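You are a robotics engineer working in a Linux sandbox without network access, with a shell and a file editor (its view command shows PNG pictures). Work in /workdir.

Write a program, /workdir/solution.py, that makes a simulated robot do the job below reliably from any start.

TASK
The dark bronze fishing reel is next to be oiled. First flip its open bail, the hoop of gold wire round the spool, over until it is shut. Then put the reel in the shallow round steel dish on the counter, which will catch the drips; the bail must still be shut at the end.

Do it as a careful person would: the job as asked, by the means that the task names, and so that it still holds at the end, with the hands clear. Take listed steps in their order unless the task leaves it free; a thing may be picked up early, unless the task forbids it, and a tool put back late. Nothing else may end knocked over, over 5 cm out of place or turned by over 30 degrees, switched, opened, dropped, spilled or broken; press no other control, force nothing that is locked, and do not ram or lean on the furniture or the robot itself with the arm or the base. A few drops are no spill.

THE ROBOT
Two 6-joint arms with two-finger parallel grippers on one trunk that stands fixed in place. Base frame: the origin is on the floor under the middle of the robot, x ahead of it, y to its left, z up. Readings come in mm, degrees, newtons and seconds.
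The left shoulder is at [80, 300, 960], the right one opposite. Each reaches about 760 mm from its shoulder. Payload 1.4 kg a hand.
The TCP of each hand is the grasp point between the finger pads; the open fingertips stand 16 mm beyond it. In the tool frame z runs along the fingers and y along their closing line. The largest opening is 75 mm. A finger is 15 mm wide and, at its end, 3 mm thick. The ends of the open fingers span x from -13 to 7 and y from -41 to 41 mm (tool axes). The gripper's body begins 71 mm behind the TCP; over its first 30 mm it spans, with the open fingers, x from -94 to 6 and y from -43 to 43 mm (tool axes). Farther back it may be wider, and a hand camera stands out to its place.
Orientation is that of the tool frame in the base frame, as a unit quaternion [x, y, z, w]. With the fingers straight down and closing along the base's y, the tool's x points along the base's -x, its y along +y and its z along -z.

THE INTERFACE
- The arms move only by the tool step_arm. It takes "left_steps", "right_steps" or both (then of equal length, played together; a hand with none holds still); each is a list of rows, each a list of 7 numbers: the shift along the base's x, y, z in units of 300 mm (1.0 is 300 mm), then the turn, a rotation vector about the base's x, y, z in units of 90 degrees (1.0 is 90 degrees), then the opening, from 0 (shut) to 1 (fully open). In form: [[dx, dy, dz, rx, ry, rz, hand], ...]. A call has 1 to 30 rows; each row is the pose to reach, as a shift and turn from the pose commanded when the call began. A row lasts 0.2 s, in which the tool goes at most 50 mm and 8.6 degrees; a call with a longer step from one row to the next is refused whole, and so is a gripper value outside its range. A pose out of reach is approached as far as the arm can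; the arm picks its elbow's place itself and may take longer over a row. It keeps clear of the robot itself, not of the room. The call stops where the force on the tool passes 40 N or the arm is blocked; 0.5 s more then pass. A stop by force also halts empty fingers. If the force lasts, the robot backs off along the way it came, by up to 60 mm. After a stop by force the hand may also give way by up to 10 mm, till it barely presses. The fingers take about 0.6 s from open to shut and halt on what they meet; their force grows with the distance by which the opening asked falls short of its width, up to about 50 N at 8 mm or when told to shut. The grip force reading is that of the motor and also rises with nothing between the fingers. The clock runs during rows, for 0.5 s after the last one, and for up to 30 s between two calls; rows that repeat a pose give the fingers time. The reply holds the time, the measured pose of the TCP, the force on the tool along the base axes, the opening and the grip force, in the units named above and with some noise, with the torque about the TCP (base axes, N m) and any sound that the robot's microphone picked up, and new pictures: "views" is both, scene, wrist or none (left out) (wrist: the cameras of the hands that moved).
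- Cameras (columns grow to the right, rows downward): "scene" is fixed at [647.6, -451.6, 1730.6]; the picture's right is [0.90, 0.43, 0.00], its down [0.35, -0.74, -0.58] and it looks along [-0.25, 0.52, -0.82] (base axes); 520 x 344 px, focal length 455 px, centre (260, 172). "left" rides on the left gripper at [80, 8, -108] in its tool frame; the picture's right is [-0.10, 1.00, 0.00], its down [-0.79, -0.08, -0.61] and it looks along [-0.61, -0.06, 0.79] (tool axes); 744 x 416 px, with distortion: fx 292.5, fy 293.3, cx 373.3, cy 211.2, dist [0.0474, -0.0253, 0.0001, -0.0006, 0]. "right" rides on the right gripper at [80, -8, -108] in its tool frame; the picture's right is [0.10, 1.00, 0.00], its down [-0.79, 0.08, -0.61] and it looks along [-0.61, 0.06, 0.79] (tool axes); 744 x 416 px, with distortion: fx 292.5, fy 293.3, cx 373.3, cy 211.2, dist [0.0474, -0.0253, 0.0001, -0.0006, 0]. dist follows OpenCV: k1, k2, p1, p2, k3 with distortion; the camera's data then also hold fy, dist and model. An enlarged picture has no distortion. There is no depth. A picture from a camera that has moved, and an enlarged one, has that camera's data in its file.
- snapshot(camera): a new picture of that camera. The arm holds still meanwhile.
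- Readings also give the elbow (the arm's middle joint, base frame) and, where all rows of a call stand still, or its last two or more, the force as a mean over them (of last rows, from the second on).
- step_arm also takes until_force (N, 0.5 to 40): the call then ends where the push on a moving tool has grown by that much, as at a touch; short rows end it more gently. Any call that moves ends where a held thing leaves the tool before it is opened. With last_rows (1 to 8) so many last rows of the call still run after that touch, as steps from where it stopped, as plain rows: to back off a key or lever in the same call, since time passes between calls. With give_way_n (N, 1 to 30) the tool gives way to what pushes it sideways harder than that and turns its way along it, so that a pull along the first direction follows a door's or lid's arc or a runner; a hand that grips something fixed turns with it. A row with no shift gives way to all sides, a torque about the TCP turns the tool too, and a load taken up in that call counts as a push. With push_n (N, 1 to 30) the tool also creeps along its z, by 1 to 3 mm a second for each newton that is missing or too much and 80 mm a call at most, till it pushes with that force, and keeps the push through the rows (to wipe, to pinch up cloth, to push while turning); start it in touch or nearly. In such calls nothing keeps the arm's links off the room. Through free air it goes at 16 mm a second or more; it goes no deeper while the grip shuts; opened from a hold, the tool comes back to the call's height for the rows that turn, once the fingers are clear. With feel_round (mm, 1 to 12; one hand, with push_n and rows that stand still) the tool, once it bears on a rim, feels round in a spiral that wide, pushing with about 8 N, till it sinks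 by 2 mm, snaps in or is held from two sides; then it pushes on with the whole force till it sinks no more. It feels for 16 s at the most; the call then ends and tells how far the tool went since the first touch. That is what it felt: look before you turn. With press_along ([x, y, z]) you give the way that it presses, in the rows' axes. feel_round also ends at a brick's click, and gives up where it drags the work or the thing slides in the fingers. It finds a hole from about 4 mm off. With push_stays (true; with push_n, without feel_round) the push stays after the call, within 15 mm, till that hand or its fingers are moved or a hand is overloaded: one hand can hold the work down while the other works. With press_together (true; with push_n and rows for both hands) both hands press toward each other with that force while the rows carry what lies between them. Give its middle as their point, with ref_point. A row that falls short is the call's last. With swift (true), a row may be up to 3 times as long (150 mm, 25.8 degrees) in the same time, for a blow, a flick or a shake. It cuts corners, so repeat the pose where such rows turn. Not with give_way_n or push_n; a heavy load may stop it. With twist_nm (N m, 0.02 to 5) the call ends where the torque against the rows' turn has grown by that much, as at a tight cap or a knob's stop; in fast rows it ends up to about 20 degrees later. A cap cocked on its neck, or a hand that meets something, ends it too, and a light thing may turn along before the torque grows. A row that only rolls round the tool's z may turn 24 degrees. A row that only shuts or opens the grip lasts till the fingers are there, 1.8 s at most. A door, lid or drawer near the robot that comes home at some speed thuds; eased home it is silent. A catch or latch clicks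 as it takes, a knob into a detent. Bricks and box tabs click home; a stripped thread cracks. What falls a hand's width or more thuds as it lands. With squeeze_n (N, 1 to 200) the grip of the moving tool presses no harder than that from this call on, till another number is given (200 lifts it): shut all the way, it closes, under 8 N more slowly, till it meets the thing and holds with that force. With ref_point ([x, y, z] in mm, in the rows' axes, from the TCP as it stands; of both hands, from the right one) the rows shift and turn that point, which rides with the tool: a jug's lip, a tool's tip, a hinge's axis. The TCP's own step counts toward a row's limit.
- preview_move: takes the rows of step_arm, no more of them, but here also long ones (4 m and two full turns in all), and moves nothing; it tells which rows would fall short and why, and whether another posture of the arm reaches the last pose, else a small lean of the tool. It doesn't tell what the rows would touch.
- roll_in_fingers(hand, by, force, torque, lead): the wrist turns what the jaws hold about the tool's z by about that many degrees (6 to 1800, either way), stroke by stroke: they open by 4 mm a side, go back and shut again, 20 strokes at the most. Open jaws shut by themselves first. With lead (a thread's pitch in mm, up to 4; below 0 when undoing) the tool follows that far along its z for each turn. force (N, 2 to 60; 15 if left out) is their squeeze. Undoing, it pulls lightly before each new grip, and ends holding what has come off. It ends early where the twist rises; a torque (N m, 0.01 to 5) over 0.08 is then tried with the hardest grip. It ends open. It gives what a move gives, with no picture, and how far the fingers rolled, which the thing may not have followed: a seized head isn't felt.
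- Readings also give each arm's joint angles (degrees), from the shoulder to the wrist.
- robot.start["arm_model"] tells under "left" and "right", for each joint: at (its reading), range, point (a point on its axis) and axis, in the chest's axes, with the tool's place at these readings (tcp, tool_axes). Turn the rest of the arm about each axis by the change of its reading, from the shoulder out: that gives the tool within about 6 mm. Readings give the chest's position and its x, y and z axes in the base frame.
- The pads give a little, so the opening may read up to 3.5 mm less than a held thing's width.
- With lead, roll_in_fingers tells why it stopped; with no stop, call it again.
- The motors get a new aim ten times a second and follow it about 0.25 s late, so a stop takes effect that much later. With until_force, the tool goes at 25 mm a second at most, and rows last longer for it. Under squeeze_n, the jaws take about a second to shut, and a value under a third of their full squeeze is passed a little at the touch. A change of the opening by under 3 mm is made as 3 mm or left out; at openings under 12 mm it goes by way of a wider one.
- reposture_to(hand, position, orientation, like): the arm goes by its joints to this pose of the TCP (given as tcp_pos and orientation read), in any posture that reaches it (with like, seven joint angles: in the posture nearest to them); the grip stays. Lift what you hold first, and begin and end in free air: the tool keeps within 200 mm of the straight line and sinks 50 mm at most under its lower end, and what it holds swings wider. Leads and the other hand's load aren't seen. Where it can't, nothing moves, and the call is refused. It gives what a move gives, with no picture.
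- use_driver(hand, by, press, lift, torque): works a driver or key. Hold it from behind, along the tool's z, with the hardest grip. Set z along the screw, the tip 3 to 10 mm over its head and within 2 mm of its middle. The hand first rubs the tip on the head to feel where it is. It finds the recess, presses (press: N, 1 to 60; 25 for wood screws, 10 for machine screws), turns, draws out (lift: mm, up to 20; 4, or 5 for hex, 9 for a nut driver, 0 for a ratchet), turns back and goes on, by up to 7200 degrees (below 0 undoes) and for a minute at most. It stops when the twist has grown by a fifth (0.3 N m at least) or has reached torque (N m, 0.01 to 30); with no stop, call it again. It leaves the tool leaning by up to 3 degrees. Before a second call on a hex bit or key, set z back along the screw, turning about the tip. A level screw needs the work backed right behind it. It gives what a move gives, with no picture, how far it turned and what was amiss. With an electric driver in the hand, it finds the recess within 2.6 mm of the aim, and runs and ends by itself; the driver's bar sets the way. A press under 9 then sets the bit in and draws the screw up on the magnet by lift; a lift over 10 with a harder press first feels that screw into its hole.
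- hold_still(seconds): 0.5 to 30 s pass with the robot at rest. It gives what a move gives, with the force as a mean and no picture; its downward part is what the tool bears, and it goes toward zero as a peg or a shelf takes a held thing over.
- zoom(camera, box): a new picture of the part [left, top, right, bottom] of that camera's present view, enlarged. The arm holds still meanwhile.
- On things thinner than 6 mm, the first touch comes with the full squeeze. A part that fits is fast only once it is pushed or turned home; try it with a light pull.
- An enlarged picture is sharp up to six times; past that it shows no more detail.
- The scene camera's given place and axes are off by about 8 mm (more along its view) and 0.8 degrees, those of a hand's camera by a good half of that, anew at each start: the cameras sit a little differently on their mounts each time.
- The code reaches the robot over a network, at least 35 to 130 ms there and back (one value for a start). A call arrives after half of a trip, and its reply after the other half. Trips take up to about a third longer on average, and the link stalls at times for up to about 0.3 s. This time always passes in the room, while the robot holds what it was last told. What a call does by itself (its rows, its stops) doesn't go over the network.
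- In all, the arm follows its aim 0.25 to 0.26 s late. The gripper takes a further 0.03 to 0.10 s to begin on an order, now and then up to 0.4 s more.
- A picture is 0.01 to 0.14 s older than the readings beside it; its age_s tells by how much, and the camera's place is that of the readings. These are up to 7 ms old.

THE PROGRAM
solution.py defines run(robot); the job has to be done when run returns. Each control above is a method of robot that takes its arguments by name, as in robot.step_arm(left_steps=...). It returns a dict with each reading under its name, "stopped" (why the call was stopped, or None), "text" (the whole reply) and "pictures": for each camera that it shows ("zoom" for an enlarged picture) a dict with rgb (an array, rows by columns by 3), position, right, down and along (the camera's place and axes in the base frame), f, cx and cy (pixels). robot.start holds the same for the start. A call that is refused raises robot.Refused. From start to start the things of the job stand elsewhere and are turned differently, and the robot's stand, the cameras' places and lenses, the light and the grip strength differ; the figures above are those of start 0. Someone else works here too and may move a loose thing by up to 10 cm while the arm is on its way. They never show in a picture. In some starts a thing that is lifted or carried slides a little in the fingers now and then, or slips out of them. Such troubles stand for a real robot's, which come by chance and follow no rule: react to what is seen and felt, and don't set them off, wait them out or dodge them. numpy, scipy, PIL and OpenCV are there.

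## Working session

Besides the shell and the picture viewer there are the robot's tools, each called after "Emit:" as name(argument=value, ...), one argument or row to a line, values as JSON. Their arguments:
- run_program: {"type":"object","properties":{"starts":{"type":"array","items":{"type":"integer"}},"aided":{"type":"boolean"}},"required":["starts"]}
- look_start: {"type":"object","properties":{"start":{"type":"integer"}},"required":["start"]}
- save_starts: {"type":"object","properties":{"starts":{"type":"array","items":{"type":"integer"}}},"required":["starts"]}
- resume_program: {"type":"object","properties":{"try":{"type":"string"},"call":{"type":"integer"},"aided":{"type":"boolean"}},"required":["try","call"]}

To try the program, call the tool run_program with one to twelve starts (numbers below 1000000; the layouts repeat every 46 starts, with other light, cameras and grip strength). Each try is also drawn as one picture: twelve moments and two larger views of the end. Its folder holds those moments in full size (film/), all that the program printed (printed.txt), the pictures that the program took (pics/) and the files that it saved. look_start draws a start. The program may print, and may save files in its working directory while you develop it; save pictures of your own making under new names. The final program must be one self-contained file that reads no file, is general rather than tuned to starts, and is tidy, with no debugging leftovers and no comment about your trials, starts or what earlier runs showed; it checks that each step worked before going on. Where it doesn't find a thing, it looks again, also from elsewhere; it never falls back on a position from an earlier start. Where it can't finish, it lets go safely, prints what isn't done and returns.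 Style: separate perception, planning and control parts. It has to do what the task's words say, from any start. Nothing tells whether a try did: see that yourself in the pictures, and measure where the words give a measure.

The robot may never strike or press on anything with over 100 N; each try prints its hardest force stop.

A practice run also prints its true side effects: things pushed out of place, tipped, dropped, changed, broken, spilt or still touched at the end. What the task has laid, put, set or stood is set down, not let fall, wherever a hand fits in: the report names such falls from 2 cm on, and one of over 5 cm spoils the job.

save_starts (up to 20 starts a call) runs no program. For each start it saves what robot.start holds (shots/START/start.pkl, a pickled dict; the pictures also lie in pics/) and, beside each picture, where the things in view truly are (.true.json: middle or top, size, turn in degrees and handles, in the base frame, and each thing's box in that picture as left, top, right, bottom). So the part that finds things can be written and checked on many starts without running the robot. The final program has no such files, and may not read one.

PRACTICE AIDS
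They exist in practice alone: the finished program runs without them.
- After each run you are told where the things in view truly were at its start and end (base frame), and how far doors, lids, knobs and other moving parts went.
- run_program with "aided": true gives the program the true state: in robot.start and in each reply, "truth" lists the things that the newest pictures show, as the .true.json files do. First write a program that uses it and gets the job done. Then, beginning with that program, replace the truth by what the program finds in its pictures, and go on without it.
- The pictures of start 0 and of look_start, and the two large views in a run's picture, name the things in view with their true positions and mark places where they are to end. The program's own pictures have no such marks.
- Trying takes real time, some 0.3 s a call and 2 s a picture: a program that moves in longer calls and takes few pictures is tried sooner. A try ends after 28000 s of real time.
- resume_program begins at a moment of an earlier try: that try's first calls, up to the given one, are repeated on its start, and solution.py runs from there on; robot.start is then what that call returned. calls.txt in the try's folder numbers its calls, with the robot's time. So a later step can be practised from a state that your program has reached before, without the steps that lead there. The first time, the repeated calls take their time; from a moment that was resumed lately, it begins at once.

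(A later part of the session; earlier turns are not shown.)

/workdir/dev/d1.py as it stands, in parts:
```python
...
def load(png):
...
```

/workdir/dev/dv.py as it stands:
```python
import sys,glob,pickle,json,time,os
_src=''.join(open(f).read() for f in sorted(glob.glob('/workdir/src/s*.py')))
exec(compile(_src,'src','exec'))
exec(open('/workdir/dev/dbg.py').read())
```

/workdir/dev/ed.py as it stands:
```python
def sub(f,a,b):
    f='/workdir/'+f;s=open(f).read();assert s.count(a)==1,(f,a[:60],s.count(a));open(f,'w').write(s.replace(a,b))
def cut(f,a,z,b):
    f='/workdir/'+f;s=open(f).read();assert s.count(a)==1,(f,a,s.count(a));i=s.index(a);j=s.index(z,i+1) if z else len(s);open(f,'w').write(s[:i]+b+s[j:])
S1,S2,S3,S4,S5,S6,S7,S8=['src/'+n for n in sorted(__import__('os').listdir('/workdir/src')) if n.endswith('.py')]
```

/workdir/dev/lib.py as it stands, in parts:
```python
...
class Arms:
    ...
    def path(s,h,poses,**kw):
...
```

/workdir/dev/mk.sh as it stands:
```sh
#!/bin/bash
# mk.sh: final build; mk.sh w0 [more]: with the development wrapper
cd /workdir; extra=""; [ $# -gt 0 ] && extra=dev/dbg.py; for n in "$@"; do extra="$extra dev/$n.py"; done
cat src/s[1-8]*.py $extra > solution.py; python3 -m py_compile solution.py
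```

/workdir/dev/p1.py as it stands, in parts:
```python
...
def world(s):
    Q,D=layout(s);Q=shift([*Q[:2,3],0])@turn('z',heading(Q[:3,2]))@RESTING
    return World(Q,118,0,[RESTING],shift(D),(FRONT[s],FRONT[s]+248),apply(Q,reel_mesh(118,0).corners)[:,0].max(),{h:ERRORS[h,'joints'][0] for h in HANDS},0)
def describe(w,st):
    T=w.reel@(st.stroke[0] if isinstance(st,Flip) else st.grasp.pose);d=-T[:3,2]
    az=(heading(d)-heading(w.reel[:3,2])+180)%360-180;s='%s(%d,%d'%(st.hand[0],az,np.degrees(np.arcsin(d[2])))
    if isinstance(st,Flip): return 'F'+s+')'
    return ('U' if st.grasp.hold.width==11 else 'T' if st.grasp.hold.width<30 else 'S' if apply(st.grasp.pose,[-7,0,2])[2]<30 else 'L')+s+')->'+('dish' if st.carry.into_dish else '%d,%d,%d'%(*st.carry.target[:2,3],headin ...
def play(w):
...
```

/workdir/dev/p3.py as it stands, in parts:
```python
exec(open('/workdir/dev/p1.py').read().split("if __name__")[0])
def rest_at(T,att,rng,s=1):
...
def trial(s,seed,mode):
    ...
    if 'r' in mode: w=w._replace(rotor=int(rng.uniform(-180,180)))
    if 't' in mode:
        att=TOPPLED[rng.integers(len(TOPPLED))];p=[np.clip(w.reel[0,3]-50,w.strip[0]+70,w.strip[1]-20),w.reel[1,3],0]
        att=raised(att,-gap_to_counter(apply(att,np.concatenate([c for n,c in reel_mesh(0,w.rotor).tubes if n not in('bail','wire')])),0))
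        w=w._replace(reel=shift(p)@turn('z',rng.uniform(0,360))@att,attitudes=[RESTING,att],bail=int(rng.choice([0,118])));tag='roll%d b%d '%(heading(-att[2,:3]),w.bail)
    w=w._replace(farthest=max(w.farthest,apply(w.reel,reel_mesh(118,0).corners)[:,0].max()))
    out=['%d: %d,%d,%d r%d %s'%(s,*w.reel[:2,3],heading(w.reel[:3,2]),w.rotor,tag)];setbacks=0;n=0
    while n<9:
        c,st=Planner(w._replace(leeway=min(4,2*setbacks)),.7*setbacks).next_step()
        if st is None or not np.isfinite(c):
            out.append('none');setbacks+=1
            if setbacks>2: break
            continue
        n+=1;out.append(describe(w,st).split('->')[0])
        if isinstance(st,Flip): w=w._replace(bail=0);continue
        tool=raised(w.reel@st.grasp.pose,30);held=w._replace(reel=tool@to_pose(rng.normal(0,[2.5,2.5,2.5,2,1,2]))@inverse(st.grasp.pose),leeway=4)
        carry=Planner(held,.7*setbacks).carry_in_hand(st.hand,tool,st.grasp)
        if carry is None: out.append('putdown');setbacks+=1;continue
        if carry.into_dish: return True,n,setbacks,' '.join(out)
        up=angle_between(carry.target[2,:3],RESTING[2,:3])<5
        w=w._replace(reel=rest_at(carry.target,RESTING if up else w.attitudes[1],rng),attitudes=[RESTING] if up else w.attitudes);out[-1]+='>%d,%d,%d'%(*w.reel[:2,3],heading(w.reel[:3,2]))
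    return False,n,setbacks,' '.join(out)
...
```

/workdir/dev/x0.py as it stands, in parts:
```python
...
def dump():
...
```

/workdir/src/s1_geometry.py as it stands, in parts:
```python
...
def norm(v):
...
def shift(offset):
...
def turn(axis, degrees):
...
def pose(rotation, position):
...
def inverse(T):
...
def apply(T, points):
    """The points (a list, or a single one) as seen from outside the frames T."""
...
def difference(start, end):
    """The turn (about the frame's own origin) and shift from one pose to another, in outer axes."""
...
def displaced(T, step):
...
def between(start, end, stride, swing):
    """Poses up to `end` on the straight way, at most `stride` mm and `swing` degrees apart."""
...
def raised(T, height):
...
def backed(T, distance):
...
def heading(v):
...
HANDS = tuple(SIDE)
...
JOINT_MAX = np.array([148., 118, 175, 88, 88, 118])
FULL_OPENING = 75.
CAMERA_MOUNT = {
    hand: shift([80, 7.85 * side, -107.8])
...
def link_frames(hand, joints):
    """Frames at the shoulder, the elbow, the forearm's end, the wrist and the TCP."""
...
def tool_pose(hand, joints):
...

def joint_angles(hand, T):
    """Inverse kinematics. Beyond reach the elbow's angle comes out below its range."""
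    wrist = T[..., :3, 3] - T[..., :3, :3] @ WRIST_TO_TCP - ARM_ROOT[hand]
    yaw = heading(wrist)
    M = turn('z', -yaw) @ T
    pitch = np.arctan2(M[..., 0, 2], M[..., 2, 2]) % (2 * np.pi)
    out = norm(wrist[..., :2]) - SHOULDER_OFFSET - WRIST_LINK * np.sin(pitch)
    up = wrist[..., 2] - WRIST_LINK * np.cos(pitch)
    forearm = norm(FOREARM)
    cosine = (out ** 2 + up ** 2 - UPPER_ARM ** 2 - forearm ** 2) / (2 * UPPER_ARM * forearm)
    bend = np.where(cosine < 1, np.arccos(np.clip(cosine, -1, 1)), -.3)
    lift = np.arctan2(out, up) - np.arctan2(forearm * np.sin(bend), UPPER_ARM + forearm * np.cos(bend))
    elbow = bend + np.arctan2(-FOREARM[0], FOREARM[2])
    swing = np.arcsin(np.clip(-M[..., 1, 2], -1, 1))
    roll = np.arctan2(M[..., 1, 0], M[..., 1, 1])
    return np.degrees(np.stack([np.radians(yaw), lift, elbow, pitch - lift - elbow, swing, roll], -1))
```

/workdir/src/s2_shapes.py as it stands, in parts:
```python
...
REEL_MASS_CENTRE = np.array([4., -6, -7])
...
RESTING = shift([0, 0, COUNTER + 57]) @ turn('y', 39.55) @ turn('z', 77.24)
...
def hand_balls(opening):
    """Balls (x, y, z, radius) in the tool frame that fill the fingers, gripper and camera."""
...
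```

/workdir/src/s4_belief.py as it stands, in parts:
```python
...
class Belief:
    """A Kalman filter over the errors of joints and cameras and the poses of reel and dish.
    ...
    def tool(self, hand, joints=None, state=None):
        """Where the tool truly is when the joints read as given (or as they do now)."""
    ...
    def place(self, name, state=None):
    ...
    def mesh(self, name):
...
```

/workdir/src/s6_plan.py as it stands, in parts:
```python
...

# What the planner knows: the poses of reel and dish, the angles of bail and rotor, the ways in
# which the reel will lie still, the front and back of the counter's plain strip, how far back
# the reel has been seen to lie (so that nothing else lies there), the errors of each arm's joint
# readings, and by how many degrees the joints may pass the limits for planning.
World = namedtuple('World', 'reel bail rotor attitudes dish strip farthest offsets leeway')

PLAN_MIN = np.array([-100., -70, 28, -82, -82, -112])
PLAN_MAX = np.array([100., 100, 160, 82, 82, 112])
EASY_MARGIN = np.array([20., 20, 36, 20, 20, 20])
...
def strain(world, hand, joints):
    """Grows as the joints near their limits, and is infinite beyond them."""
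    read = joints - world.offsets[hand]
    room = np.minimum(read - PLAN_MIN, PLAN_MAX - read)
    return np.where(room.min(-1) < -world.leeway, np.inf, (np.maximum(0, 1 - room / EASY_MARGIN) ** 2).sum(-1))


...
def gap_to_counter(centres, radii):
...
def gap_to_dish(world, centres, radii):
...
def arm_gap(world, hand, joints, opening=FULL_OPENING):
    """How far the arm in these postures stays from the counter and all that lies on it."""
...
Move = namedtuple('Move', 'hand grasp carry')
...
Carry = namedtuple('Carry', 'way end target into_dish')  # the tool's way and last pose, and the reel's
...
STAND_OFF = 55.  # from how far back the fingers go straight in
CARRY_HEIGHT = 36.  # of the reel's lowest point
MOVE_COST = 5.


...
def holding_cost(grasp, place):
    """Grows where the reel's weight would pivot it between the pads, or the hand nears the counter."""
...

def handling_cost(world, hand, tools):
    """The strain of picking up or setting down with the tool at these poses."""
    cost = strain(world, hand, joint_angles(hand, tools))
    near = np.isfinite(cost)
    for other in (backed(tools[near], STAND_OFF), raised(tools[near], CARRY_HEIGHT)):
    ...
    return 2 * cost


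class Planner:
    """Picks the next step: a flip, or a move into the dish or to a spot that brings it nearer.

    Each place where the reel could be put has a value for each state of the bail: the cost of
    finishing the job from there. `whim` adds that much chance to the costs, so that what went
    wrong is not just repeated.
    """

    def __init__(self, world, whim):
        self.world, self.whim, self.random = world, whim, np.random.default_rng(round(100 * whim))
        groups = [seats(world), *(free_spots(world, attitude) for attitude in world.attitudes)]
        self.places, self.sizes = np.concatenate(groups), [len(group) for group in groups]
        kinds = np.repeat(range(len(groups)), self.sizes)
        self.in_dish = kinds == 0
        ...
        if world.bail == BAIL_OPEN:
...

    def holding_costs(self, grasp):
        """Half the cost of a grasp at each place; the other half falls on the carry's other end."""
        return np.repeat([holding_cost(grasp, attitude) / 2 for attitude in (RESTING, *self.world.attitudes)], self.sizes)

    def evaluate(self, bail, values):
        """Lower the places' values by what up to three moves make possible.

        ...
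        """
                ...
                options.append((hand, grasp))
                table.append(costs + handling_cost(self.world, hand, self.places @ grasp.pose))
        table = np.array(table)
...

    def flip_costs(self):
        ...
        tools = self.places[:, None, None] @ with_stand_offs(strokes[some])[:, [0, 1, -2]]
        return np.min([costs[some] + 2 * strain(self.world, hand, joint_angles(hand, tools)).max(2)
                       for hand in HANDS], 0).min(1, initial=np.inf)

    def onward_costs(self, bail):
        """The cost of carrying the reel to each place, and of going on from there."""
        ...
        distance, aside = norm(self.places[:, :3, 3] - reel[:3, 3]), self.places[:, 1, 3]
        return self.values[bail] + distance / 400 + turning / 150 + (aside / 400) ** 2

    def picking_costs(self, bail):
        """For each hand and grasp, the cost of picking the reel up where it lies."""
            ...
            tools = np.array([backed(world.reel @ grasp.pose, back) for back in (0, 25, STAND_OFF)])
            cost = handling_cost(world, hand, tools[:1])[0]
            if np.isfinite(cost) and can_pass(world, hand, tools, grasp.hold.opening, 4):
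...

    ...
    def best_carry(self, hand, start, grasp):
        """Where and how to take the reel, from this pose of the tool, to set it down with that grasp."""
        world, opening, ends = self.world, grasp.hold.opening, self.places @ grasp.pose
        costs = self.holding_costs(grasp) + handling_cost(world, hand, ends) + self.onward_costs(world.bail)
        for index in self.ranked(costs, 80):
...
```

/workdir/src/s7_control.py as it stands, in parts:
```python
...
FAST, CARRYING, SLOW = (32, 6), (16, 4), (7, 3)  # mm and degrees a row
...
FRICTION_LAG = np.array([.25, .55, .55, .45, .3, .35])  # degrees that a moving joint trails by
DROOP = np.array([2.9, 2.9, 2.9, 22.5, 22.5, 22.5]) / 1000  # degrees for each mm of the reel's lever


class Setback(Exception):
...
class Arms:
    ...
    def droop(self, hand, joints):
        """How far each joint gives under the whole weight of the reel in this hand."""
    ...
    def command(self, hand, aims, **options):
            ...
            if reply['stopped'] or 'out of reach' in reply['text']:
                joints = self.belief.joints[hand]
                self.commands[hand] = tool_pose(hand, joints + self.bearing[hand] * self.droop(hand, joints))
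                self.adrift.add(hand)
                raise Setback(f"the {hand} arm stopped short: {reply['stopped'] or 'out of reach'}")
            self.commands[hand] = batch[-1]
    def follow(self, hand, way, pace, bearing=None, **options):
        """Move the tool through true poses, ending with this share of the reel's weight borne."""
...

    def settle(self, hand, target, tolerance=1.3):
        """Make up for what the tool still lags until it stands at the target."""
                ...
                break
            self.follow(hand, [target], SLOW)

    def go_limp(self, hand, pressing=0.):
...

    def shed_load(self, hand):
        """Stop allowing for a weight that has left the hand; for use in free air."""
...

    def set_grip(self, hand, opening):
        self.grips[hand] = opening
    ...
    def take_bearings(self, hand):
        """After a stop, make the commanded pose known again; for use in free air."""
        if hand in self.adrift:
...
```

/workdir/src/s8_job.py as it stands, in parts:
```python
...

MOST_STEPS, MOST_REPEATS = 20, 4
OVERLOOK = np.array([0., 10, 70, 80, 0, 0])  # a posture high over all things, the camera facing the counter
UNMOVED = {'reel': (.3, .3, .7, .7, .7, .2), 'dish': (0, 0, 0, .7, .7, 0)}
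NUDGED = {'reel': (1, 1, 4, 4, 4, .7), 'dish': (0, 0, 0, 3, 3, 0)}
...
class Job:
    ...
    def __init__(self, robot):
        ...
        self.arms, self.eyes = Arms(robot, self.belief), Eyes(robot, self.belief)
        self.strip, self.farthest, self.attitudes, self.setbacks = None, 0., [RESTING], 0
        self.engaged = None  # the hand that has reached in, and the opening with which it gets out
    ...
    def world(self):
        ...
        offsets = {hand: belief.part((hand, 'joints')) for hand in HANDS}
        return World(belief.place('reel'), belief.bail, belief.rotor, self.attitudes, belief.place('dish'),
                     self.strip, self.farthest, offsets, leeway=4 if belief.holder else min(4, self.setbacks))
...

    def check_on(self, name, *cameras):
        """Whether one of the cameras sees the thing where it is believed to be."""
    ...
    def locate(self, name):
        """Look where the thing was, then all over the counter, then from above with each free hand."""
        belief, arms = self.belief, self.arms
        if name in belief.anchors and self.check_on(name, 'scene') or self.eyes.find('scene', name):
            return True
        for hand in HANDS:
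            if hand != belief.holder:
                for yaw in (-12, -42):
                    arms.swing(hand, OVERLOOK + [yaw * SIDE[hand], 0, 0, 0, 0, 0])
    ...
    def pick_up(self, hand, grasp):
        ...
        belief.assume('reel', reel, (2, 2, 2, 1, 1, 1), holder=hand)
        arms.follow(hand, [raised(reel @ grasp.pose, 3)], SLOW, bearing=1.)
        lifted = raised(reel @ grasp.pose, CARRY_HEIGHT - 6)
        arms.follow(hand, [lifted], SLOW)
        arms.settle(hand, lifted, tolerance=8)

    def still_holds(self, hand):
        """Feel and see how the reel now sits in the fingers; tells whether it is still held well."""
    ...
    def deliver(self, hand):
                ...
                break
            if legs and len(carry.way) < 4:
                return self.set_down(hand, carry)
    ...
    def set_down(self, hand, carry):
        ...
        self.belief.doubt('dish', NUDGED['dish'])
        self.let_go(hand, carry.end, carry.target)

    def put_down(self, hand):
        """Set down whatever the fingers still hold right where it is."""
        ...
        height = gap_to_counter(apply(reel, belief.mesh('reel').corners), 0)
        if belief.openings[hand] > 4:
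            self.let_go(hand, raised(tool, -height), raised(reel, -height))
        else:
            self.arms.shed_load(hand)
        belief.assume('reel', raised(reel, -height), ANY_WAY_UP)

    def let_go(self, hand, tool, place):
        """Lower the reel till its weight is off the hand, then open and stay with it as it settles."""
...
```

```bash
cd /workdir; export OMP_NUM_THREADS=1; cat > dev/t16.py <<'E'
exec(open('/workdir/dev/dv.py').read())
def meas(o,h): return pose(Rotation.from_quat(o[h+'_orientation']).as_matrix(),o[h+'_tcp_pos'])
rows=[]
for run in sorted(glob.glob('/workdir/runs/02[0-4]*')):
    if not os.path.exists(run+'/calls.pkl'): continue
    C=pickle.load(open(run+'/calls.pkl','rb'));L=pickle.load(open(run+'/log.pkl','rb'))
    cmd={h:meas(C[0][2],h) for h in HANDS};hist=[];bad={h:False for h in HANDS}
    for k,(n,kw,o) in enumerate(C):
        for h in HANDS:
            if h+'_steps' in kw:
                r=np.array(kw[h+'_steps'][-1]);cmd[h]=displaced(cmd[h],np.r_[r[3:6]*90,r[:3]*300])
                if o.get('stopped'): cmd[h]=meas(o,h);bad[h]=True
            if n=='reposture_to' and kw['hand']==h: cmd[h]=meas(o,h);bad[h]=False
        if n=='hold_still': hist.append((k,{h:(joint_angles(h,cmd[h]),joint_angles(h,meas(o,h)),bad[h],o[h+'_force']) for h in HANDS}))
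    seen=set()
    for cam,data,name,bd,truth in L:
        if name!='reel' or not bd['holder']: continue
        h=bd['holder'];b=Belief();vars(b).update(bd)
        for k,d in hist:
            if abs(d[h][1]-b.joints[h]).max()<1e-3 and k not in seen and not d[h][2]:
                seen.add(k);q=d[h][1];point=apply(inverse(b.tool(h))@b.place('reel'),REEL_MASS_CENTRE)
                hs=apply(tool_pose(h,q+np.eye(7,6,-1)*.1),point)[...,2];lev=(hs[1:]-hs[0])/np.radians(.1)
                low=apply(b.place('reel'),b.mesh('reel').corners)[:,2].min()-900
                rows.append((run[-12:],k,lev,d[h][0]-q,low,b.openings[h],d[h][3][2]))
pickle.dump(rows,open('/tmp/droop.pkl','wb'))
rows.sort(key=lambda r:r[2][3])
for r in rows[:70:2]+rows[70::12]: print(r[0],r[1],'lev',r[2][1:].round(),'err',r[3][1:],'low %.0f open %.0f fz %.1f'%r[4:])
E
python3 dev/t16.py
```

```text
/021_start58 26 lev [-559. -457. -272.   -3.    4.] err [-2.6 -1.8 -5.7  0.2 -0.1] low 27 open 12 fz -8.0
024_start114 196 lev [-619. -475. -258.   25.   22.] err [-3.1 -1.8 -5.   0.   0.3] low 23 open 12 fz -7.1
/021_start62 63 lev [-535. -451. -256.  -11.  -89.] err [-2.4 -0.9 -5.5 -1.1 -2.5] low 31 open 12 fz -6.3
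024_start114 112 lev [-598. -453. -251.    4.    2.] err [-2.6 -2.2 -5.7 -0.4  0.2] low 23 open 12 fz -6.3
022_start113 29 lev [-551. -441. -245.   20.  -86.] err [-2.6 -2.2 -5.   0.5 -1.7] low 25 open 12 fz -6.9
022_start109 54 lev [-694. -496. -243.    9.  -53.] err [-1.3 -1.7 -5.4 -0.1 -1.7] low 38 open 55 fz -5.2
/022_start99 58 lev [-662. -473. -242.   24.  -80.] err [-3.2 -0.9 -6.3  0.4 -2.4] low 24 open 12 fz -4.9
024_start134 110 lev [-687. -490. -238.   -2.  -50.] err [-1.7 -1.  -5.   0.1 -1.8] low 40 open 56 fz -5.4
024_start134 115 lev [-686. -489. -237.   -1.  -52.] err [-1.9 -0.4 -5.1  0.3 -1.4] low 38 open 56 fz -2.6
024_start121 91 lev [-581. -486. -237.   16.  -49.] err [-1.1 -2.3 -5.1  0.1 -1.3] low 35 open 57 fz -5.7
/021_start55 54 lev [-662. -482. -232.    1.  -53.] err [-0.5 -3.1 -4.3 -0.4 -1.3] low 37 open 55 fz -5.8
022_start117 103 lev [-667. -477. -226.   12.  -48.] err [-1.  -2.  -4.8  0.  -1.6] low 37 open 56 fz -6.3
s/020_start5 86 lev [-582. -473. -222.   21.  -53.] err [-1.  -1.8 -4.7 -0.1 -1.3] low 39 open 55 fz -5.7
022_start103 55 lev [-581. -468. -216.   20.  -40.] err [-1.  -2.  -4.3 -0.1 -1.1] low 39 open 55 fz -5.5
/021_start61 52 lev [-633. -467. -215.   -8.   48.] err [-2.6 -1.8 -4.6  0.2  1. ] low 26 open 57 fz -7.0
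024_start134 101 lev [-675. -464. -212.   25.  -42.] err [-1.6 -0.7 -3.8  1.1 -0.7] low 40 open 56 fz -3.4
022_start115 95 lev [-565. -461. -210.   25.  -46.] err [-2.3 -1.1 -5.7  0.7 -1.4] low 30 open 55 fz -4.8
/021_start59 93 lev [-630. -459. -208.   16.  -45.] err [-1.1 -1.5 -5.  -0.2 -1.4] low 38 open 55 fz -6.6
022_start116 82 lev [-653. -459. -207.   36.  -59.] err [-1.1 -1.6 -4.8  0.7 -1.8] low 37 open 56 fz -4.7
/021_start50 51 lev [-425. -449. -203.   18.  -44.] err [-2.  -1.7 -4.4  0.4 -0.5] low 25 open 56 fz -6.6
/022_start98 62 lev [-427. -448. -199.  -45.  -50.] err [-1.1 -2.1 -4.  -1.6 -1.4] low 31 open 55 fz -5.7
024_start114 116 lev [-637. -434. -197.  -64.   -0.] err [-0.8 -2.3 -4.5 -1.8  0.1] low 35 open 12 fz -4.9
024_start119 77 lev [-592. -441. -195.   30.   24.] err [-0.8 -2.3 -4.1  1.4  1. ] low 34 open 54 fz -5.9
022_start106 54 lev [-597. -442. -194.   33.  -26.] err [-1.2 -1.6 -4.1  0.4 -0.5] low 39 open 55 fz -7.4
/021_start61 57 lev [-452. -437. -190.  -44.   49.] err [-2.2 -0.8 -5.  -1.3  0.7] low 30 open 57 fz -4.3
024_start129 104 lev [-595. -442. -189.  -48.   49.] err [-1.3 -1.2 -4.5 -1.   1.5] low 36 open 58 fz -5.3
/022_start99 54 lev [-682. -439. -189.   58.  -80.] err [-3.5 -1.7 -4.2  1.3 -2. ] low 13 open 12 fz -6.7
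s/020_start0 81 lev [-604. -436. -187.  -28.   43.] err [-1.  -1.3 -4.7 -0.6  0.8] low 35 open 57 fz -6.1
022_start103 50 lev [-518. -432. -180.   55.  -36.] err [-1.5 -2.5 -2.8  0.8 -0.8] low 26 open 55 fz -6.5
024_start114 27 lev [-617. -409. -173.   55.  -81.] err [-2.8 -2.1 -4.3  0.9 -1.5] low 27 open 12 fz -5.5
/021_start49 47 lev [-475. -414. -163.  -68.   45.] err [-2.5 -1.7 -3.  -1.7  0.6] low 23 open 57 fz -6.9
s/020_start0 30 lev [-599. -412. -160.   69.   32.] err [-1.1 -1.3 -3.8  2.3  0.8] low 36 open 55 fz -5.9
/020_start44 28 lev [-585. -388. -156.   66.  -83.] err [-3.  -1.5 -3.2  1.4 -1.9] low 21 open 12 fz -5.9
s/020_start0 26 lev [-561. -402. -153.  -58.   30.] err [-2.8 -1.3 -4.2 -0.9  0.4] low 12 open 55 fz -6.0
024_start114 205 lev [-608. -400. -153.  -90.   24.] err [-1.  -1.6 -3.2 -2.8  0.7] low 35 open 12 fz -4.0
/021_start64 61 lev [-590. -401. -153.   77.  -49.] err [-1.1 -1.5 -3.3  1.1 -1.3] low 37 open 55 fz -2.7
022_start115 89 lev [-578. -391. -144.   73.  -41.] err [-1.2 -1.  -2.8  2.  -1.1] low 32 open 55 fz -7.6
/021_start58 86 lev [-544. -379. -127.   87.  -45.] err [-1.4 -2.  -2.3  1.8 -0.6] low 26 open 56 fz -6.5
/020_start44 96 lev [-502. -341.  -93. -108.   46.] err [-0.4 -2.5 -0.7 -3.2  0.7] low 34 open 57 fz -5.8
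/021_start48 59 lev [-267. -330.  -78. -115.   46.] err [-0.5 -1.5 -1.7 -3.4  0.4] low 31 open 57 fz -6.0
/022_start99 95 lev [-421. -281.  -29.  136.  -48.] err [-0.8 -1.5 -0.6  2.3 -1. ] low 30 open 56 fz -3.6
```

```bash
cd /workdir; export OMP_NUM_THREADS=1; cat > dev/t17.py <<'E'
exec(open('/workdir/dev/dv.py').read())
def meas(o,h): return pose(Rotation.from_quat(o[h+'_orientation']).as_matrix(),o[h+'_tcp_pos'])
rows=[]
for run in sorted(glob.glob('/workdir/runs/02[0-9]*')):
    if not os.path.exists(run+'/calls.pkl'): continue
    C=pickle.load(open(run+'/calls.pkl','rb'))
    cmd={h:meas(C[0][2],h) for h in HANDS};bad={h:False for h in HANDS}
    for k,(n,kw,o) in enumerate(C):
        for h in HANDS:
            if h+'_steps' in kw:
                r=np.array(kw[h+'_steps'][-1]);before=difference(meas(C[k-1][2],h),cmd[h]) if h+'_tcp_pos' in C[k-1][2] else np.zeros(6)
                cmd[h]=displaced(cmd[h],np.r_[r[3:6]*90,r[:3]*300]);d=difference(meas(o,h),cmd[h])
                if not bad[h]: rows.append((norm(d[3:]),norm(d[:3]),norm(before[3:]),run[-12:],k,len(kw[h+'_steps']),r[:3]*300,(o.get('stopped') or '')[:50],o[h+'_opening']))
                if o.get('stopped'): cmd[h]=meas(o,h);bad[h]=True
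            if n=='reposture_to' and kw['hand']==h: cmd[h]=meas(o,h);bad[h]=False
rows.sort(key=lambda r:-r[0])
for r in rows[:40]: print('%.0f mm %.1f deg before %.0f'%r[:3],*r[3:])
E
python3 dev/t17.py
```

```text
90 mm 12.4 deg before 53 024_start114 151 4 [-2.  -1.2 34.9] stopped in row 4 (right hand): the arm was blocked 12.8
90 mm 15.0 deg before 66 024_start113 27 2 [1.2 1.  9. ] stopped in row 2 (left hand): the arm was blocked; 11.9
84 mm 11.0 deg before 54 022_start117 60 4 [-1.4  0.7 42. ]  11.8
76 mm 10.7 deg before 71 /021_start56 63 1 [-0.6  0.1  5.7]  56.4
75 mm 7.1 deg before 0 024_start114 46 14 [   4.1    0.5 -114.7]  9.3
74 mm 11.2 deg before 56 022_start115 28 5 [-1.   1.6 36.4]  11.8
73 mm 9.0 deg before 45 /022_start99 53 5 [-2.1  0.3 40.1]  12.2
73 mm 11.1 deg before 0 /022_start99 60 1 [ 0.6 -1.   6.8]  12.2
71 mm 10.8 deg before 0 /022_start99 56 12 [-70.4   5.5   6.8]  12.2
71 mm 9.6 deg before 63 /021_start56 62 1 [-0.3  1.2  7.5]  56.4
68 mm 10.5 deg before 57 024_start114 111 5 [-1.6 -1.4 33.7]  12.2
67 mm 9.8 deg before 47 /021_start62 27 4 [-1.6  1.6 35.8]  11.7
67 mm 9.9 deg before 50 024_start114 195 4 [-5.2  3.1 32.3]  12.2
67 mm 10.8 deg before 56 /021_start59 27 5 [-0.4  1.3 29.1]  11.7
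67 mm 9.6 deg before 65 /021_start58 97 1 [-0.5  0.3  4.2]  56.4
66 mm 10.4 deg before 51 024_start113 26 4 [-2.1  0.6 31.6]  11.9
65 mm 9.5 deg before 61 /021_start58 96 1 [-0.9  0.5  4.8]  56.4
65 mm 10.1 deg before 55 022_start113 28 5 [-2.3 -0.  31.1]  12.1
65 mm 8.8 deg before 63 024_start114 26 2 [1.4 1.  9.4]  11.6
64 mm 9.1 deg before 59 /021_start55 60 1 [-0.6  0.8  5.8]  55.1
64 mm 10.1 deg before 58 /021_start50 63 1 [0.7 1.7 4.2]  56.4
64 mm 9.5 deg before 60 /020_start20 65 1 [-0.5  1.1  5. ]  55.2
63 mm 9.6 deg before 57 /021_start56 61 1 [0.  1.2 6. ]  56.4
63 mm 9.4 deg before 60 022_start117 109 1 [-0.6  1.1  3.1]  56.2
63 mm 8.3 deg before 44 024_start114 25 5 [-1.4 -1.1 36.6]  11.6
63 mm 9.2 deg before 76 /021_start56 64 2 [  0.7   0.  -14.5]  56.4
62 mm 9.8 deg before 60 /022_start99 107 1 [0.3 0.6 1.8]  56.2
62 mm 9.6 deg before 60 /021_start62 129 1 [-0.8  0.7  2.9]  56.6
61 mm 10.1 deg before 51 /021_start58 25 4 [-1.4  0.5 35.3]  11.9
61 mm 9.1 deg before 54 /021_start58 95 1 [-0.3  1.9  8. ]  56.4
61 mm 9.2 deg before 51 /021_start61 51 5 [-1.1 -1.8 34.3]  57.2
60 mm 9.8 deg before 58 /022_start99 106 1 [ 0.2 -0.5  5.4]  56.2
60 mm 9.1 deg before 56 /020_start20 64 1 [-0.2  0.7  5.5]  55.2
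60 mm 9.5 deg before 57 022_start117 108 1 [-0.1  0.4  3.4]  56.2
60 mm 9.8 deg before 56 /021_start62 128 1 [-0.7 -0.4  5. ]  56.6
60 mm 10.2 deg before 0 024_start119 137 27 [  31.3 -261.3    9. ]  55.8
59 mm 9.6 deg before 47 024_start119 134 4 [-2.8 -0.6 32.5]  55.8
59 mm 10.0 deg before 0 024_start119 143 1 [-1.   0.7  4.9]  55.8
59 mm 8.2 deg before 52 /021_start55 59 1 [-1.5  1.7  7.5]  55.1
59 mm 7.1 deg before 35 022_start114 27 4 [-1.3  0.1 36.6]  12.2
```

```bash
cd /workdir; export OMP_NUM_THREADS=1; cp -r src dev/src_024; python3 - <<'E'
exec(open('dev/ed.py').read())
sub(S7,"DROOP = np.array([2.9, 2.9, 2.9, 22.5, 22.5, 22.5]) / 1000  # degrees for each mm of the reel's lever\n","")
sub(S1,"FULL_OPENING = 75.\n","DROOP = np.array([2.9, 2.9, 2.9, 22.5, 22.5, 22.5]) / 1000  # degrees for each mm of the reel's lever\nFULL_OPENING = 75.\n")
sub(S1,'''def joint_angles(hand, T):''','''def sag(hand, joints, point):
    """By how many degrees the tool pitches down under the reel's weight, borne at that point."""
    frames = link_frames(hand, joints)[:3]
    levers = [((point - frame[..., :3, 3]) * frames[0][..., :3, 0]).sum(-1) for frame in frames]
    return np.tensordot(DROOP[1:4], levers, 1)


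def joint_angles(hand, T):''')
E
cat > dev/t18.py <<'E'
exec(open('/workdir/dev/dv.py').read())
def meas(o,h): return pose(Rotation.from_quat(o[h+'_orientation']).as_matrix(),o[h+'_tcp_pos'])
rows=[]
for run in sorted(glob.glob('/workdir/runs/02[0-9]*')):
    if not os.path.exists(run+'/calls.pkl'): continue
    C=pickle.load(open(run+'/calls.pkl','rb'));L=pickle.load(open(run+'/log.pkl','rb'))
    cmd={h:meas(C[0][2],h) for h in HANDS};bad={h:False for h in HANDS};lag={}
    for k,(n,kw,o) in enumerate(C):
        for h in HANDS:
            if h+'_steps' in kw:
                r=np.array(kw[h+'_steps'][-1]);cmd[h]=displaced(cmd[h],np.r_[r[3:6]*90,r[:3]*300]);d=difference(meas(o,h),cmd[h])
                if not bad[h]: lag[k]=(h,norm(d[:3]),norm(d[3:]),bool(o.get('stopped')),joint_angles(h,meas(o,h)),joint_angles(h,cmd[h]))
                if o.get('stopped'): cmd[h]=meas(o,h);bad[h]=True
            if n=='reposture_to' and kw['hand']==h: cmd[h]=meas(o,h);bad[h]=False
    prev=None
    for cam,data,name,bd,truth in L:
        h=bd['holder']
        if h and not prev:
            b=Belief();vars(b).update(bd)
            k=[k for k in range(1,len(C)) if h+'_tcp_pos' in C[k][2] and abs(joint_angles(h,meas(C[k][2],h))-b.joints[h]).max()<1e-3][0]
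            ks=[j for j in range(k-4,k+1) if j in lag]
            if ks:
                j=max(ks,key=lambda j:lag[j][1]);rows.append((sag(h,b.joints[h],apply(b.place('reel'),REEL_MASS_CENTRE)),run[-12:],j,*lag[j][1:4],b.openings[h],(lag[j][5]-lag[j][4])[1:]))
        prev=h
rows.sort(key=lambda r:-r[0])
for r in rows[:26]: print('sag %.1f %s c%d lag %.1f deg %.0f mm %s open %.0f'%r[:7],r[7])
print(len(rows))
E
python3 dev/t18.py
```

```text
sag 9.4 022_start115 c28 lag 11.2 deg 74 mm False open 12 [-3.4 -1.9 -5.8 -0.3 -0.2]
sag 9.2 /021_start59 c27 lag 10.8 deg 67 mm False open 12 [-2.8 -1.7 -6.3  0.1 -0. ]
sag 9.2 024_start114 c195 lag 9.9 deg 67 mm False open 12 [-3.2 -1.7 -4.9  0.1  0.4]
sag 9.2 /021_start58 c25 lag 10.1 deg 61 mm False open 12 [-2.6 -1.8 -5.6  0.2 -0.1]
sag 9.0 022_start117 c60 lag 11.0 deg 84 mm False open 12 [-3.3 -2.6 -5.1  0.4 -0.2]
sag 9.0 024_start114 c111 lag 10.5 deg 68 mm False open 12 [-2.6 -2.2 -5.8 -0.4  0.2]
sag 8.5 /021_start62 c27 lag 9.8 deg 67 mm False open 12 [-2.9 -2.2 -4.7  0.4  0. ]
sag 8.5 022_start113 c28 lag 10.1 deg 65 mm False open 12 [-2.6 -2.2 -4.9  0.5 -1.7]
sag 8.5 024_start114 c151 lag 12.4 deg 90 mm True open 13 [-3.4 -2.8 -6.5  0.9 -2.4]
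sag 8.4 024_start113 c27 lag 15.0 deg 90 mm True open 12 [-3.2 -2.7 -8.6  0.6 -2.7]
sag 8.1 s/020_start5 c26 lag 9.2 deg 54 mm False open 12 [-2.3 -1.8 -5.1  0.4 -0.1]
sag 8.1 024_start134 c99 lag 6.7 deg 45 mm False open 56 [-1.7 -1.3 -3.7  0.4 -0.3]
sag 8.1 /021_start61 c51 lag 9.2 deg 61 mm False open 57 [-2.6 -1.9 -4.5  0.2  1. ]
sag 7.8 024_start119 c134 lag 9.6 deg 59 mm False open 56 [-2.4 -2.6 -3.5  0.8  1.4]
sag 7.5 /022_start99 c53 lag 9.0 deg 73 mm False open 12 [-3.5 -1.8 -4.1  1.3 -2. ]
sag 7.5 /022_start98 c53 lag 7.4 deg 46 mm False open 55 [-1.5 -1.7 -4.1  0.6 -0.9]
sag 7.5 022_start109 c48 lag 8.2 deg 52 mm False open 55 [-2.3 -1.9 -4.2  0.5 -0.8]
sag 7.4 s/020_start0 c80 lag 7.3 deg 39 mm False open 57 [-1.1 -1.1 -4.9 -0.7  0.8]
sag 7.4 022_start106 c52 lag 7.5 deg 44 mm False open 55 [-2.  -1.2 -4.2  0.5 -0.6]
sag 7.3 /021_start50 c50 lag 8.3 deg 46 mm False open 56 [-2.  -1.8 -4.3  0.4 -0.5]
sag 7.1 024_start118 c27 lag 8.3 deg 56 mm False open 12 [-2.6 -1.7 -4.4  0.8 -2. ]
sag 7.0 /021_start48 c52 lag 8.5 deg 51 mm False open 57 [-2.3 -2.1 -4.  -0.3  0.8]
sag 7.0 024_start114 c26 lag 8.8 deg 65 mm False open 12 [-2.8 -2.1 -4.2  0.9 -1.5]
sag 7.0 /021_start56 c50 lag 7.7 deg 48 mm False open 56 [-2.1 -1.8 -4.   0.7 -1.4]
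sag 6.9 024_start127 c105 lag 8.5 deg 50 mm False open 58 [-2.1 -2.1 -4.3 -0.6  1.1]
sag 6.8 022_start114 c98 lag 8.5 deg 55 mm False open 56 [-3.  -1.3 -4.2 -0.3  0.5]
63
```

```bash
cd /workdir; export OMP_NUM_THREADS=1; python3 - <<'E'
exec(open('dev/ed.py').read())
sub(S6,'''    return np.where(room.min(-1) < -world.leeway, np.inf, (np.maximum(0, 1 - room / EASY_MARGIN) ** 2).sum(-1))
''','''    cost = (np.maximum(0, 1 - room / EASY_MARGIN) ** 2 + np.maximum(0, -room) / 4).sum(-1)
    return np.where(room.min(-1) < -world.leeway, np.inf, cost)
''')
cut(S6,'def handling_cost(','class Planner:','''def handling_cost(world, hand, places, grasp):
    """The strain of picking the reel up or setting it down at these places."""
    joints = joint_angles(hand, places @ grasp.pose)
    cost = strain(world, hand, joints)
    near = np.isfinite(cost)
    tools = places[near] @ grasp.pose
    for other in (backed(tools, STAND_OFF), raised(tools, CARRY_HEIGHT)):
        cost[near] = np.maximum(cost[near], strain(world, hand, joint_angles(hand, other)))
    cost[near] += np.maximum(0, sag(hand, joints[near], apply(places[near], REEL_MASS_CENTRE)) - EASY_SAG) ** 2
    return 2 * cost


''')
sub(S6,"MOVE_COST = 5.\n","EASY_SAG = 8.  # with much more, the arm is hardly able to lift the reel\nMOVE_COST = 5.\n")
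sub(S6,"table.append(costs + handling_cost(self.world, hand, self.places @ grasp.pose))","table.append(costs + handling_cost(self.later, hand, self.places, grasp))")
sub(S6,"2 * strain(self.world, hand, joint_angles(hand, tools)).max(2)","2 * strain(self.later, hand, joint_angles(hand, tools)).max(2)")
sub(S6,"cost = handling_cost(world, hand, tools[:1])[0]","cost = handling_cost(world, hand, world.reel[None], grasp)[0]")
sub(S6,"handling_cost(world, hand, ends) + self.onward_costs(world.bail)","handling_cost(world, hand, self.places, grasp) + self.onward_costs(world.bail)")
cut(S6,"    Each place where the reel could be put","        groups = [seats","""    Each place where the reel could be put has a value for each state of the bail: the cost of
    finishing the job from there. Later steps get less leeway than the next one, as the reel
    never comes to lie quite as planned. Setbacks add leeway, and some chance to the costs, so
    that what went wrong is not just repeated.
    \"\"\"

    def __init__(self, world, setbacks):
        self.world, self.later = world, world._replace(leeway=min(setbacks - 1, 3))
        self.whim, self.random = .7 * setbacks, np.random.default_rng(setbacks)
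""")
sub(S6,"""        return self.values[bail] + distance / 400 + turning / 150 + (aside / 400) ** 2
""","""        repeats = sum(abs(self.places - place).max((1, 2)) < 1e-3 for place in self.world.visited)
        return self.values[bail] + distance / 400 + turning / 150 + (aside / 400) ** 2 + MOVE_COST * repeats
""")
cut(S6,"# What the planner knows","PLAN_MIN =","""# What the planner knows: the poses of reel and dish, the angles of bail and rotor, the ways in
# which the reel will lie still, the places where it has been set down, the front and back of the
# counter's plain strip, how far back the reel has been seen to lie (so that nothing else lies
# there), the errors of each arm's joint readings, and by how many degrees the joints may pass
# the limits for planning.
World = namedtuple('World', 'reel bail rotor attitudes visited dish strip farthest offsets leeway')

""")
cut(S8,"        return World(belief.place('reel')","    def check_on","""        leeway = 5 if belief.holder else min(2 + self.setbacks, 5)
        return World(belief.place('reel'), belief.bail, belief.rotor, self.attitudes, self.visited,
                     belief.place('dish'), self.strip, self.farthest, offsets, leeway)

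    def planner(self):
        return Planner(self.world(), self.setbacks)

""")
sub(S8,"self.strip, self.farthest, self.attitudes, self.setbacks = None, 0., [RESTING], 0","self.strip, self.farthest, self.attitudes, self.visited, self.setbacks = None, 0., [RESTING], [], 0")
sub(S8,"""        self.let_go(hand, carry.end, carry.target)
""","""        self.let_go(hand, carry.end, carry.target)
        self.visited.append(carry.target)
""")
sub(S8,"""        lifted = raised(reel @ grasp.pose, CARRY_HEIGHT - 6)
        arms.follow(hand, [lifted], SLOW)
        arms.settle(hand, lifted, tolerance=8)
""","""        arms.settle(hand, raised(reel @ grasp.pose, CARRY_HEIGHT), tolerance=13, pace=CARRYING)
""")
sub(S7,"def settle(self, hand, target, tolerance=1.3):","def settle(self, hand, target, tolerance=1.3, pace=SLOW):")
sub(S7,"""                break
            self.follow(hand, [target], SLOW)""","""                break
            self.follow(hand, [target], pace)""")
sub(S8,"""            if legs and len(carry.way) < 4:""","""            if legs and len(between(belief.tool(hand), carry.way[-1], 25, 10)) == 1:""")
sub('dev/p1.py',"return World(Q,118,0,[RESTING],shift(D)","return World(Q,118,0,[RESTING],[],shift(D)")
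sub('dev/p1.py',"for h in HANDS},0)","for h in HANDS},2)")
sub('dev/p1.py',"+s+')->'+","+s+' s%.1f)->'%sag(st.hand,joint_angles(st.hand,T),apply(w.reel,REEL_MASS_CENTRE))+")
sub('dev/p3.py',"Planner(w._replace(leeway=min(4,2*setbacks)),.7*setbacks)","Planner(w._replace(leeway=min(5,2+setbacks)),setbacks)")
sub('dev/p3.py',"leeway=4)","leeway=5)")
sub('dev/p3.py',"Planner(held,.7*setbacks)","Planner(held,setbacks)")
sub('dev/p3.py',"w=w._replace(reel=rest_at(carry.target","w=w._replace(visited=w.visited+[carry.target],reel=rest_at(carry.target")
E
(python3 dev/p1.py "[0,5,7,12,13,16,21,22]" > /tmp/a.txt & python3 dev/p1.py "[23,26,27,32,35,37,44,45]" > /tmp/b.txt; wait); cat /tmp/a.txt /tmp/b.txt
```

```text
0 551,26,-26 14.9 Sr(-97,25 s6.5)->539,100,-90 | 7.6 Fr(-50,1) | 5.7 Lr(-64,40 s7.4)->dish 26s
5 577,219,19 18.2 Tl(132,15 s8.1)->552,50,75 | 6.8 Fl(40,15) | 5.5 Ll(61,37 s5.9)->dish 8s
7 577,175,32 15.8 Fl(86,14) | 15.6 Tr(179,17 s7.4)->520,100,45 | 7.4 Ll(67,21 s4.0)->dish 8s
12 610,123,30 14.6 Fl(86,14) | 15.7 Tr(179,17 s7.6)->452,0,-14 | 6.4 Lr(-78,30 s3.2)->dish 8s
13 658,210,35 18.5 Tl(147,17 s8.7)->594,150,75 | 7.7 Fl(49,6) | 6.0 Ll(61,37 s5.1)->dish 8s
16 616,13,-2 18.2 Tl(132,15 s8.4)->532,-50,59 | 7.9 Fl(49,6) | 6.6 Ll(67,21 s6.9)->dish 8s
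21 637,196,5 17.8 Tl(163,18 s7.9)->414,50,-59 | 7.5 Fr(-50,1) | 5.6 Lr(-64,40 s6.0)->dish 5s
22 660,107,-41 24.3 Tl(179,17 s5.9)->643,0,-45 | 16.9 Sr(-97,25 s7.4)->693,-300,-135 | 7.7 Fr(-50,1) | 5.7 Lr(-64,40 s7.5)->dish 7s
23 770,99,46 18.6 Tl(147,17 s8.3)->655,150,75 | 7.7 Fl(49,6) | 6.1 Ll(67,21 s6.5)->dish 26s
26 619,152,-20 17.2 Tl(179,17 s7.1)->458,0,-75 | 7.4 Fr(-35,7) | 5.7 Lr(-64,40 s6.4)->dish 8s
27 684,172,-39 24.0 Tl(179,17 s5.5)->626,50,-45 | 14.9 Sr(-97,25 s7.6)->626,-50,-105 | 7.7 Fr(-50,1) | 5.7 Lr(-64,40 s7.4)->dish 10s
32 587,125,-50 14.2 Sl(-97,25 s4.2)->551,200,-120 | 6.8 Fr(0,13) | 5.5 Ll(-64,40 s6.2)->dish 8s
35 639,203,-27 17.2 Tl(179,17 s6.1)->495,0,-75 | 7.3 Fr(-35,7) | 5.6 Lr(-46,47 s5.0)->dish 8s
37 651,170,-46 20.7 Tl(-164,15 s6.0)->583,50,-90 | 8.2 Fr(-50,1) | 6.4 Lr(-78,30 s7.9)->dish 6s
44 643,109,-36 17.2 Tl(179,17 s6.2)->416,50,-59 | 7.4 Fr(-50,1) | 5.5 Lr(-64,40 s6.0)->dish 6s
45 620,166,-100 12.0 Fr(-40,11) | 9.2 Lr(-64,18 s8.9)->dish 3s
```

```bash
cd /workdir; export OMP_NUM_THREADS=1; python3 - <<'E'
exec(open('dev/ed.py').read())
sub(S7,"""                joints = self.belief.joints[hand]
                self.commands[hand] = tool_pose(hand, joints + self.bearing[hand] * self.droop(hand, joints))
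                self.adrift.add(hand)
""","""                self.lose_bearings(hand)
""")
cut(S7,"    def shed_load(","    def set_grip",'''    def lose_bearings(self, hand):
        """After a stop or a lost load, the motors aim at about where the tool is."""
        self.commands[hand], self.bearing[hand] = tool_pose(hand, self.belief.joints[hand]), 0.
        self.adrift.add(hand)

''')
sub(S7,'''"""After a stop, make the commanded pose known again; for use in free air."""''','''"""Make the commanded pose known again, by aiming the motors at just where the tool is."""''')
cut(S8,"        arms.follow(hand, [raised(reel @ grasp.pose, 3)]","    def still_holds",'''        self.lift(hand)

    def lift(self, hand):
        """Take up the reel's weight, and raise it to the height for carrying."""
        belief, tool = self.belief, self.belief.tool(hand)
        height = gap_to_counter(apply(belief.place('reel'), belief.mesh('reel').corners), 0)
        self.arms.follow(hand, [raised(tool, 3)], SLOW, bearing=1.)
        self.arms.settle(hand, raised(tool, CARRY_HEIGHT - height), tolerance=13, pace=CARRYING)

''')
sub(S8,"""        belief, arms = self.belief, self.arms
        for legs in range(5):
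""","""        belief, arms = self.belief, self.arms
        if hand in arms.adrift and belief.openings[hand] > EMPTY:
            arms.take_bearings(hand)
            self.lift(hand)
        for legs in range(5):
""")
sub(S8,"""        if belief.openings[hand] > 4:
            self.let_go(hand, raised(tool, -height), raised(reel, -height))
        else:
            self.arms.shed_load(hand)
""","""        if belief.openings[hand] > EMPTY:
            self.let_go(hand, raised(tool, -height), raised(reel, -height))
        else:
            self.arms.lose_bearings(hand)
            self.arms.take_bearings(hand)
""")
sub(S8,"MOST_STEPS, MOST_REPEATS = 20, 4\n","MOST_STEPS, MOST_REPEATS = 20, 4\nEMPTY = 4.  # shut fingers that are no farther apart hold nothing\n")
E
dev/mk.sh w0; (timeout 570 python3 dev/p3.py "[42,0,22,27,37,23,5,13]" "range(3)" r) 
```

```text
BAD 42: 575,205,152 r-98  Fl(61,12) Ll(47,49 s6.6)>575,99,118 Ll(72,48 s6.4)>594,97,102 Ll(89,39 s6.8)>573,102,43 Tr(163,18 s7.5)>596,101,46 Tr(163,18 s8.0)>592,53,40 Tr(163,18 s7.6)>594,53,29 T
OK  0: 541,25,-29 r-116  Fl(-163,41) Tl(163,18 s6.5)>561,51,-27 Tl(163,18 s6.3)>588,49,-28 Tl(-164,15 s8.0)>508,106,-71 Sr(-106,32 s5.8)
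OK  22: 667,104,-40 r-6  Tl(179,17 s6.0)>646,53,-40 Sr(-89,19 s7.5)>641,4,-100 Fr(-35,8) Lr(-78,30 s8.0)
OK  22: 657,115,-40 r-42  Tl(163,18 s4.7)>640,151,-1 Fl(124,14) Tl(-164,15 s8.4)>626,58,-74 Lr(-78,30 s7.8)
OK  27: 676,171,-38 r-52  Sl(166,23 s6.1)>627,94,15 Fl(120,25) Tl(179,17 s8.6)>631,50,-58 Lr(-71,24 s7.0)
BAD 37: 655,170,-49 r-110  Fl(-168,36) Tl(179,17 s4.6)>582,-46,-30 Tl(163,18 s7.2)>583,-49,-17 Tr(179,17 s3.9)>582,-56,1 Tr(163,18 s4.3)>580,-99,-4 Tr(163,18 s4.0)>602,-54,0 Tr(163,18 s4.3)>610,
OK  23: 763,97,41 r-178  Tl(147,17 s8.6)>674,-47,-32 Fr(-105,23) Tl(179,17 s7.9)>573,151,-61 Lr(-71,24 s7.9)
OK  23: 761,101,43 r135  Tl(147,17 s8.5)>605,103,-31 Fr(-69,0) Tl(163,18 s5.5)>576,200,-46 Ll(-97,25 s3.8)
22 of 24 steps 3.75 setbacks 0
```

```bash
cd /workdir; export OMP_NUM_THREADS=1; cat > dev/p4.py <<'E'
exec(open('/workdir/dev/p1.py').read().split("if __name__")[0])
s,x,y,h,rot,bail=map(int,sys.argv[1:7])
w=world(s)._replace(reel=shift([x,y,0])@turn('z',h-heading(RESTING[:3,2]))@RESTING,rotor=rot,bail=bail);print(w.dish[:3,3],w.strip,w.farthest)
P=Planner(w,0);pick=P.picking_costs(bail);on=P.tables[bail]+P.onward_costs(bail)
near=np.argmin(norm(P.places[:,:3,3]-w.reel[:3,3])+100*norm(P.places[:,:3,2]-w.reel[:3,2]));print('near',P.places[near,:2,3],P.values[bail][near])
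tot=MOVE_COST+P.tables[bail][:,near]+(P.tables[bail]+P.values[bail]).min(1)
for i in np.argsort(tot)[:6]:
    hand,g=P.options[bail][i];j=np.argmin(P.tables[bail][i]+P.values[bail]);tools=np.array([backed(w.reel@g.pose,b) for b in (0,25,55)])
    c,carry=P.best_carry(hand,w.reel@g.pose,g)
    ends=np.array([backed(P.places[j]@g.pose,b) for b in (0,25,55)])
    print('%.1f pick %.1f'%(tot[i],pick[i]),describe(w,Move(hand,g,Carry(0,0,P.places[j],P.in_dish[j]))),'gap',arm_gap(w._replace(reel=None),hand,joint_angles(hand,tools),g.hold.opening),'end gap',arm_gap(w._replace(reel=None),hand,joint_angles(hand,ends),g.hold.opening),'carry %.1f'%c,carry and carry.into_dish)
E
python3 dev/p4.py 42 596 101 46 -98 0; python3 dev/p4.py 37 582 -50 -4 -110 0
```

```text
[724. -81. 900.] (476, 724) 620.1723770251211
near [596. 100.] 8.712920954787961
8.7 pick 6.8 Tr(163,18 s7.9)->dish gap [10.5 18.3 27.8] end gap [-6.8 -2.   8.6] carry 10.6 False
9.4 pick 7.2 Tr(163,18 s7.8)->dish gap [10.4 18.3 27.7] end gap [-6.6 -2.   8.6] carry 10.9 False
9.5 pick 7.6 Tr(179,17 s8.6)->dish gap [ 9.9 17.5 26.7] end gap [-7.6 -2.   8.2] carry 10.8 False
9.5 pick 7.5 Tr(179,17 s8.5)->dish gap [ 9.8 17.4 26.6] end gap [-7.9 -2.   7.8] carry 10.9 False
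9.6 pick 7.5 Tr(147,17 s8.4)->dish gap [ 9.8 17.4 26.5] end gap [-6.8 -2.  10. ] carry 11.1 False
9.6 pick 7.2 Tr(163,28 s7.6)->dish gap [ 9.6 21.5 35.8] end gap [-3.2  1.2 16.5] carry 11.0 False
[ 701. -225.  900.] (513, 761) 738.9304334950695
near [583. -50.] 8.550115353266827
8.6 pick 6.8 Tr(163,18 s3.7)->dish gap [10.5 18.3 27.8] end gap [-6.8 -2.   8.6] carry 10.4 False
8.8 pick 6.9 Tr(179,17 s5.1)->dish gap [ 9.9 17.5 26.7] end gap [-7.6 -2.   8.2] carry 10.5 False
9.0 pick 7.0 Tr(179,17 s5.0)->dish gap [ 9.8 17.4 26.6] end gap [-7.9 -2.   7.8] carry 10.6 False
9.2 pick 7.1 Tr(-164,15 s6.2)->dish gap [ 9.5 16.3 24.6] end gap [-9.1 -2.   6.1] carry 10.7 False
9.2 pick 7.1 Tr(-164,15 s6.3)->dish gap [ 9.5 16.4 24.7] end gap [-8.7 -2.   6.5] carry 10.7 False
9.3 pick 7.3 Tr(163,18 s3.6)->dish gap [10.4 18.3 27.7] end gap [-6.6 -2.   8.6] carry 10.8 False
```

```bash
cd /workdir; export OMP_NUM_THREADS=1; python3 - <<'E'
exec(open('dev/ed.py').read())
cut(S6,"        return np.repeat([holding_cost(grasp, attitude) / 2","    def evaluate","""        costs = [holding_cost(grasp, attitude) / 2 for attitude in (RESTING, *self.world.attitudes)]
        balls = hand_balls(grasp.hold.opening)
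        if gap_to_dish(self.world, apply(self.places[0] @ grasp.pose, balls[:, :3]), balls[:, 3]) < 2:
            costs[0] = np.inf
        return np.repeat(costs, self.sizes)

""")
E
(timeout 575 python3 dev/p3.py "[42,0,22,27,37,23,5,13,16,21,35,44]" "range(3)" r) 
```

```text
OK  42: 575,205,152 r-98  Fl(61,12) Ll(-35,34 s4.0)>600,0,163 Lr(47,49 s6.5)>644,-202,177 Lr(-47,24 s5.6)
OK  22: 667,104,-40 r-6  Tl(179,17 s6.0)>646,53,-40 Sr(-89,19 s7.5)>641,4,-100 Fr(-35,8) Lr(-78,30 s8.0)
OK  22: 657,115,-40 r-42  Tl(163,18 s4.7)>640,151,-1 Sl(129,27 s5.5)>701,158,75 Fl(88,11) Ll(78,9 s7.6)
OK  27: 676,171,-38 r-52  Sl(166,23 s6.1)>677,244,60 Fl(97,19) Ll(78,9 s5.8)>656,-49,121 Lr(74,27 s7.4)
OK  37: 655,170,-49 r-110  Fl(-168,36) Tl(-164,15 s5.9)>557,-96,-90 Lr(-51,62 s4.6)>633,-349,-152 Lr(0,50 s5.5)
OK  23: 763,97,41 r-178  Tl(147,17 s8.6)>599,102,-17 Sl(-135,30 s4.7)>548,201,-91 Fl(-122,45) Ll(-64,40 s4.1)
OK  23: 761,101,43 r135  Tl(147,17 s8.5)>605,103,-31 Fr(-69,0) Tl(163,18 s5.5)>576,200,-46 Ll(-97,25 s3.8)
36 of 36 steps 3.1666666666666665 setbacks 0
```

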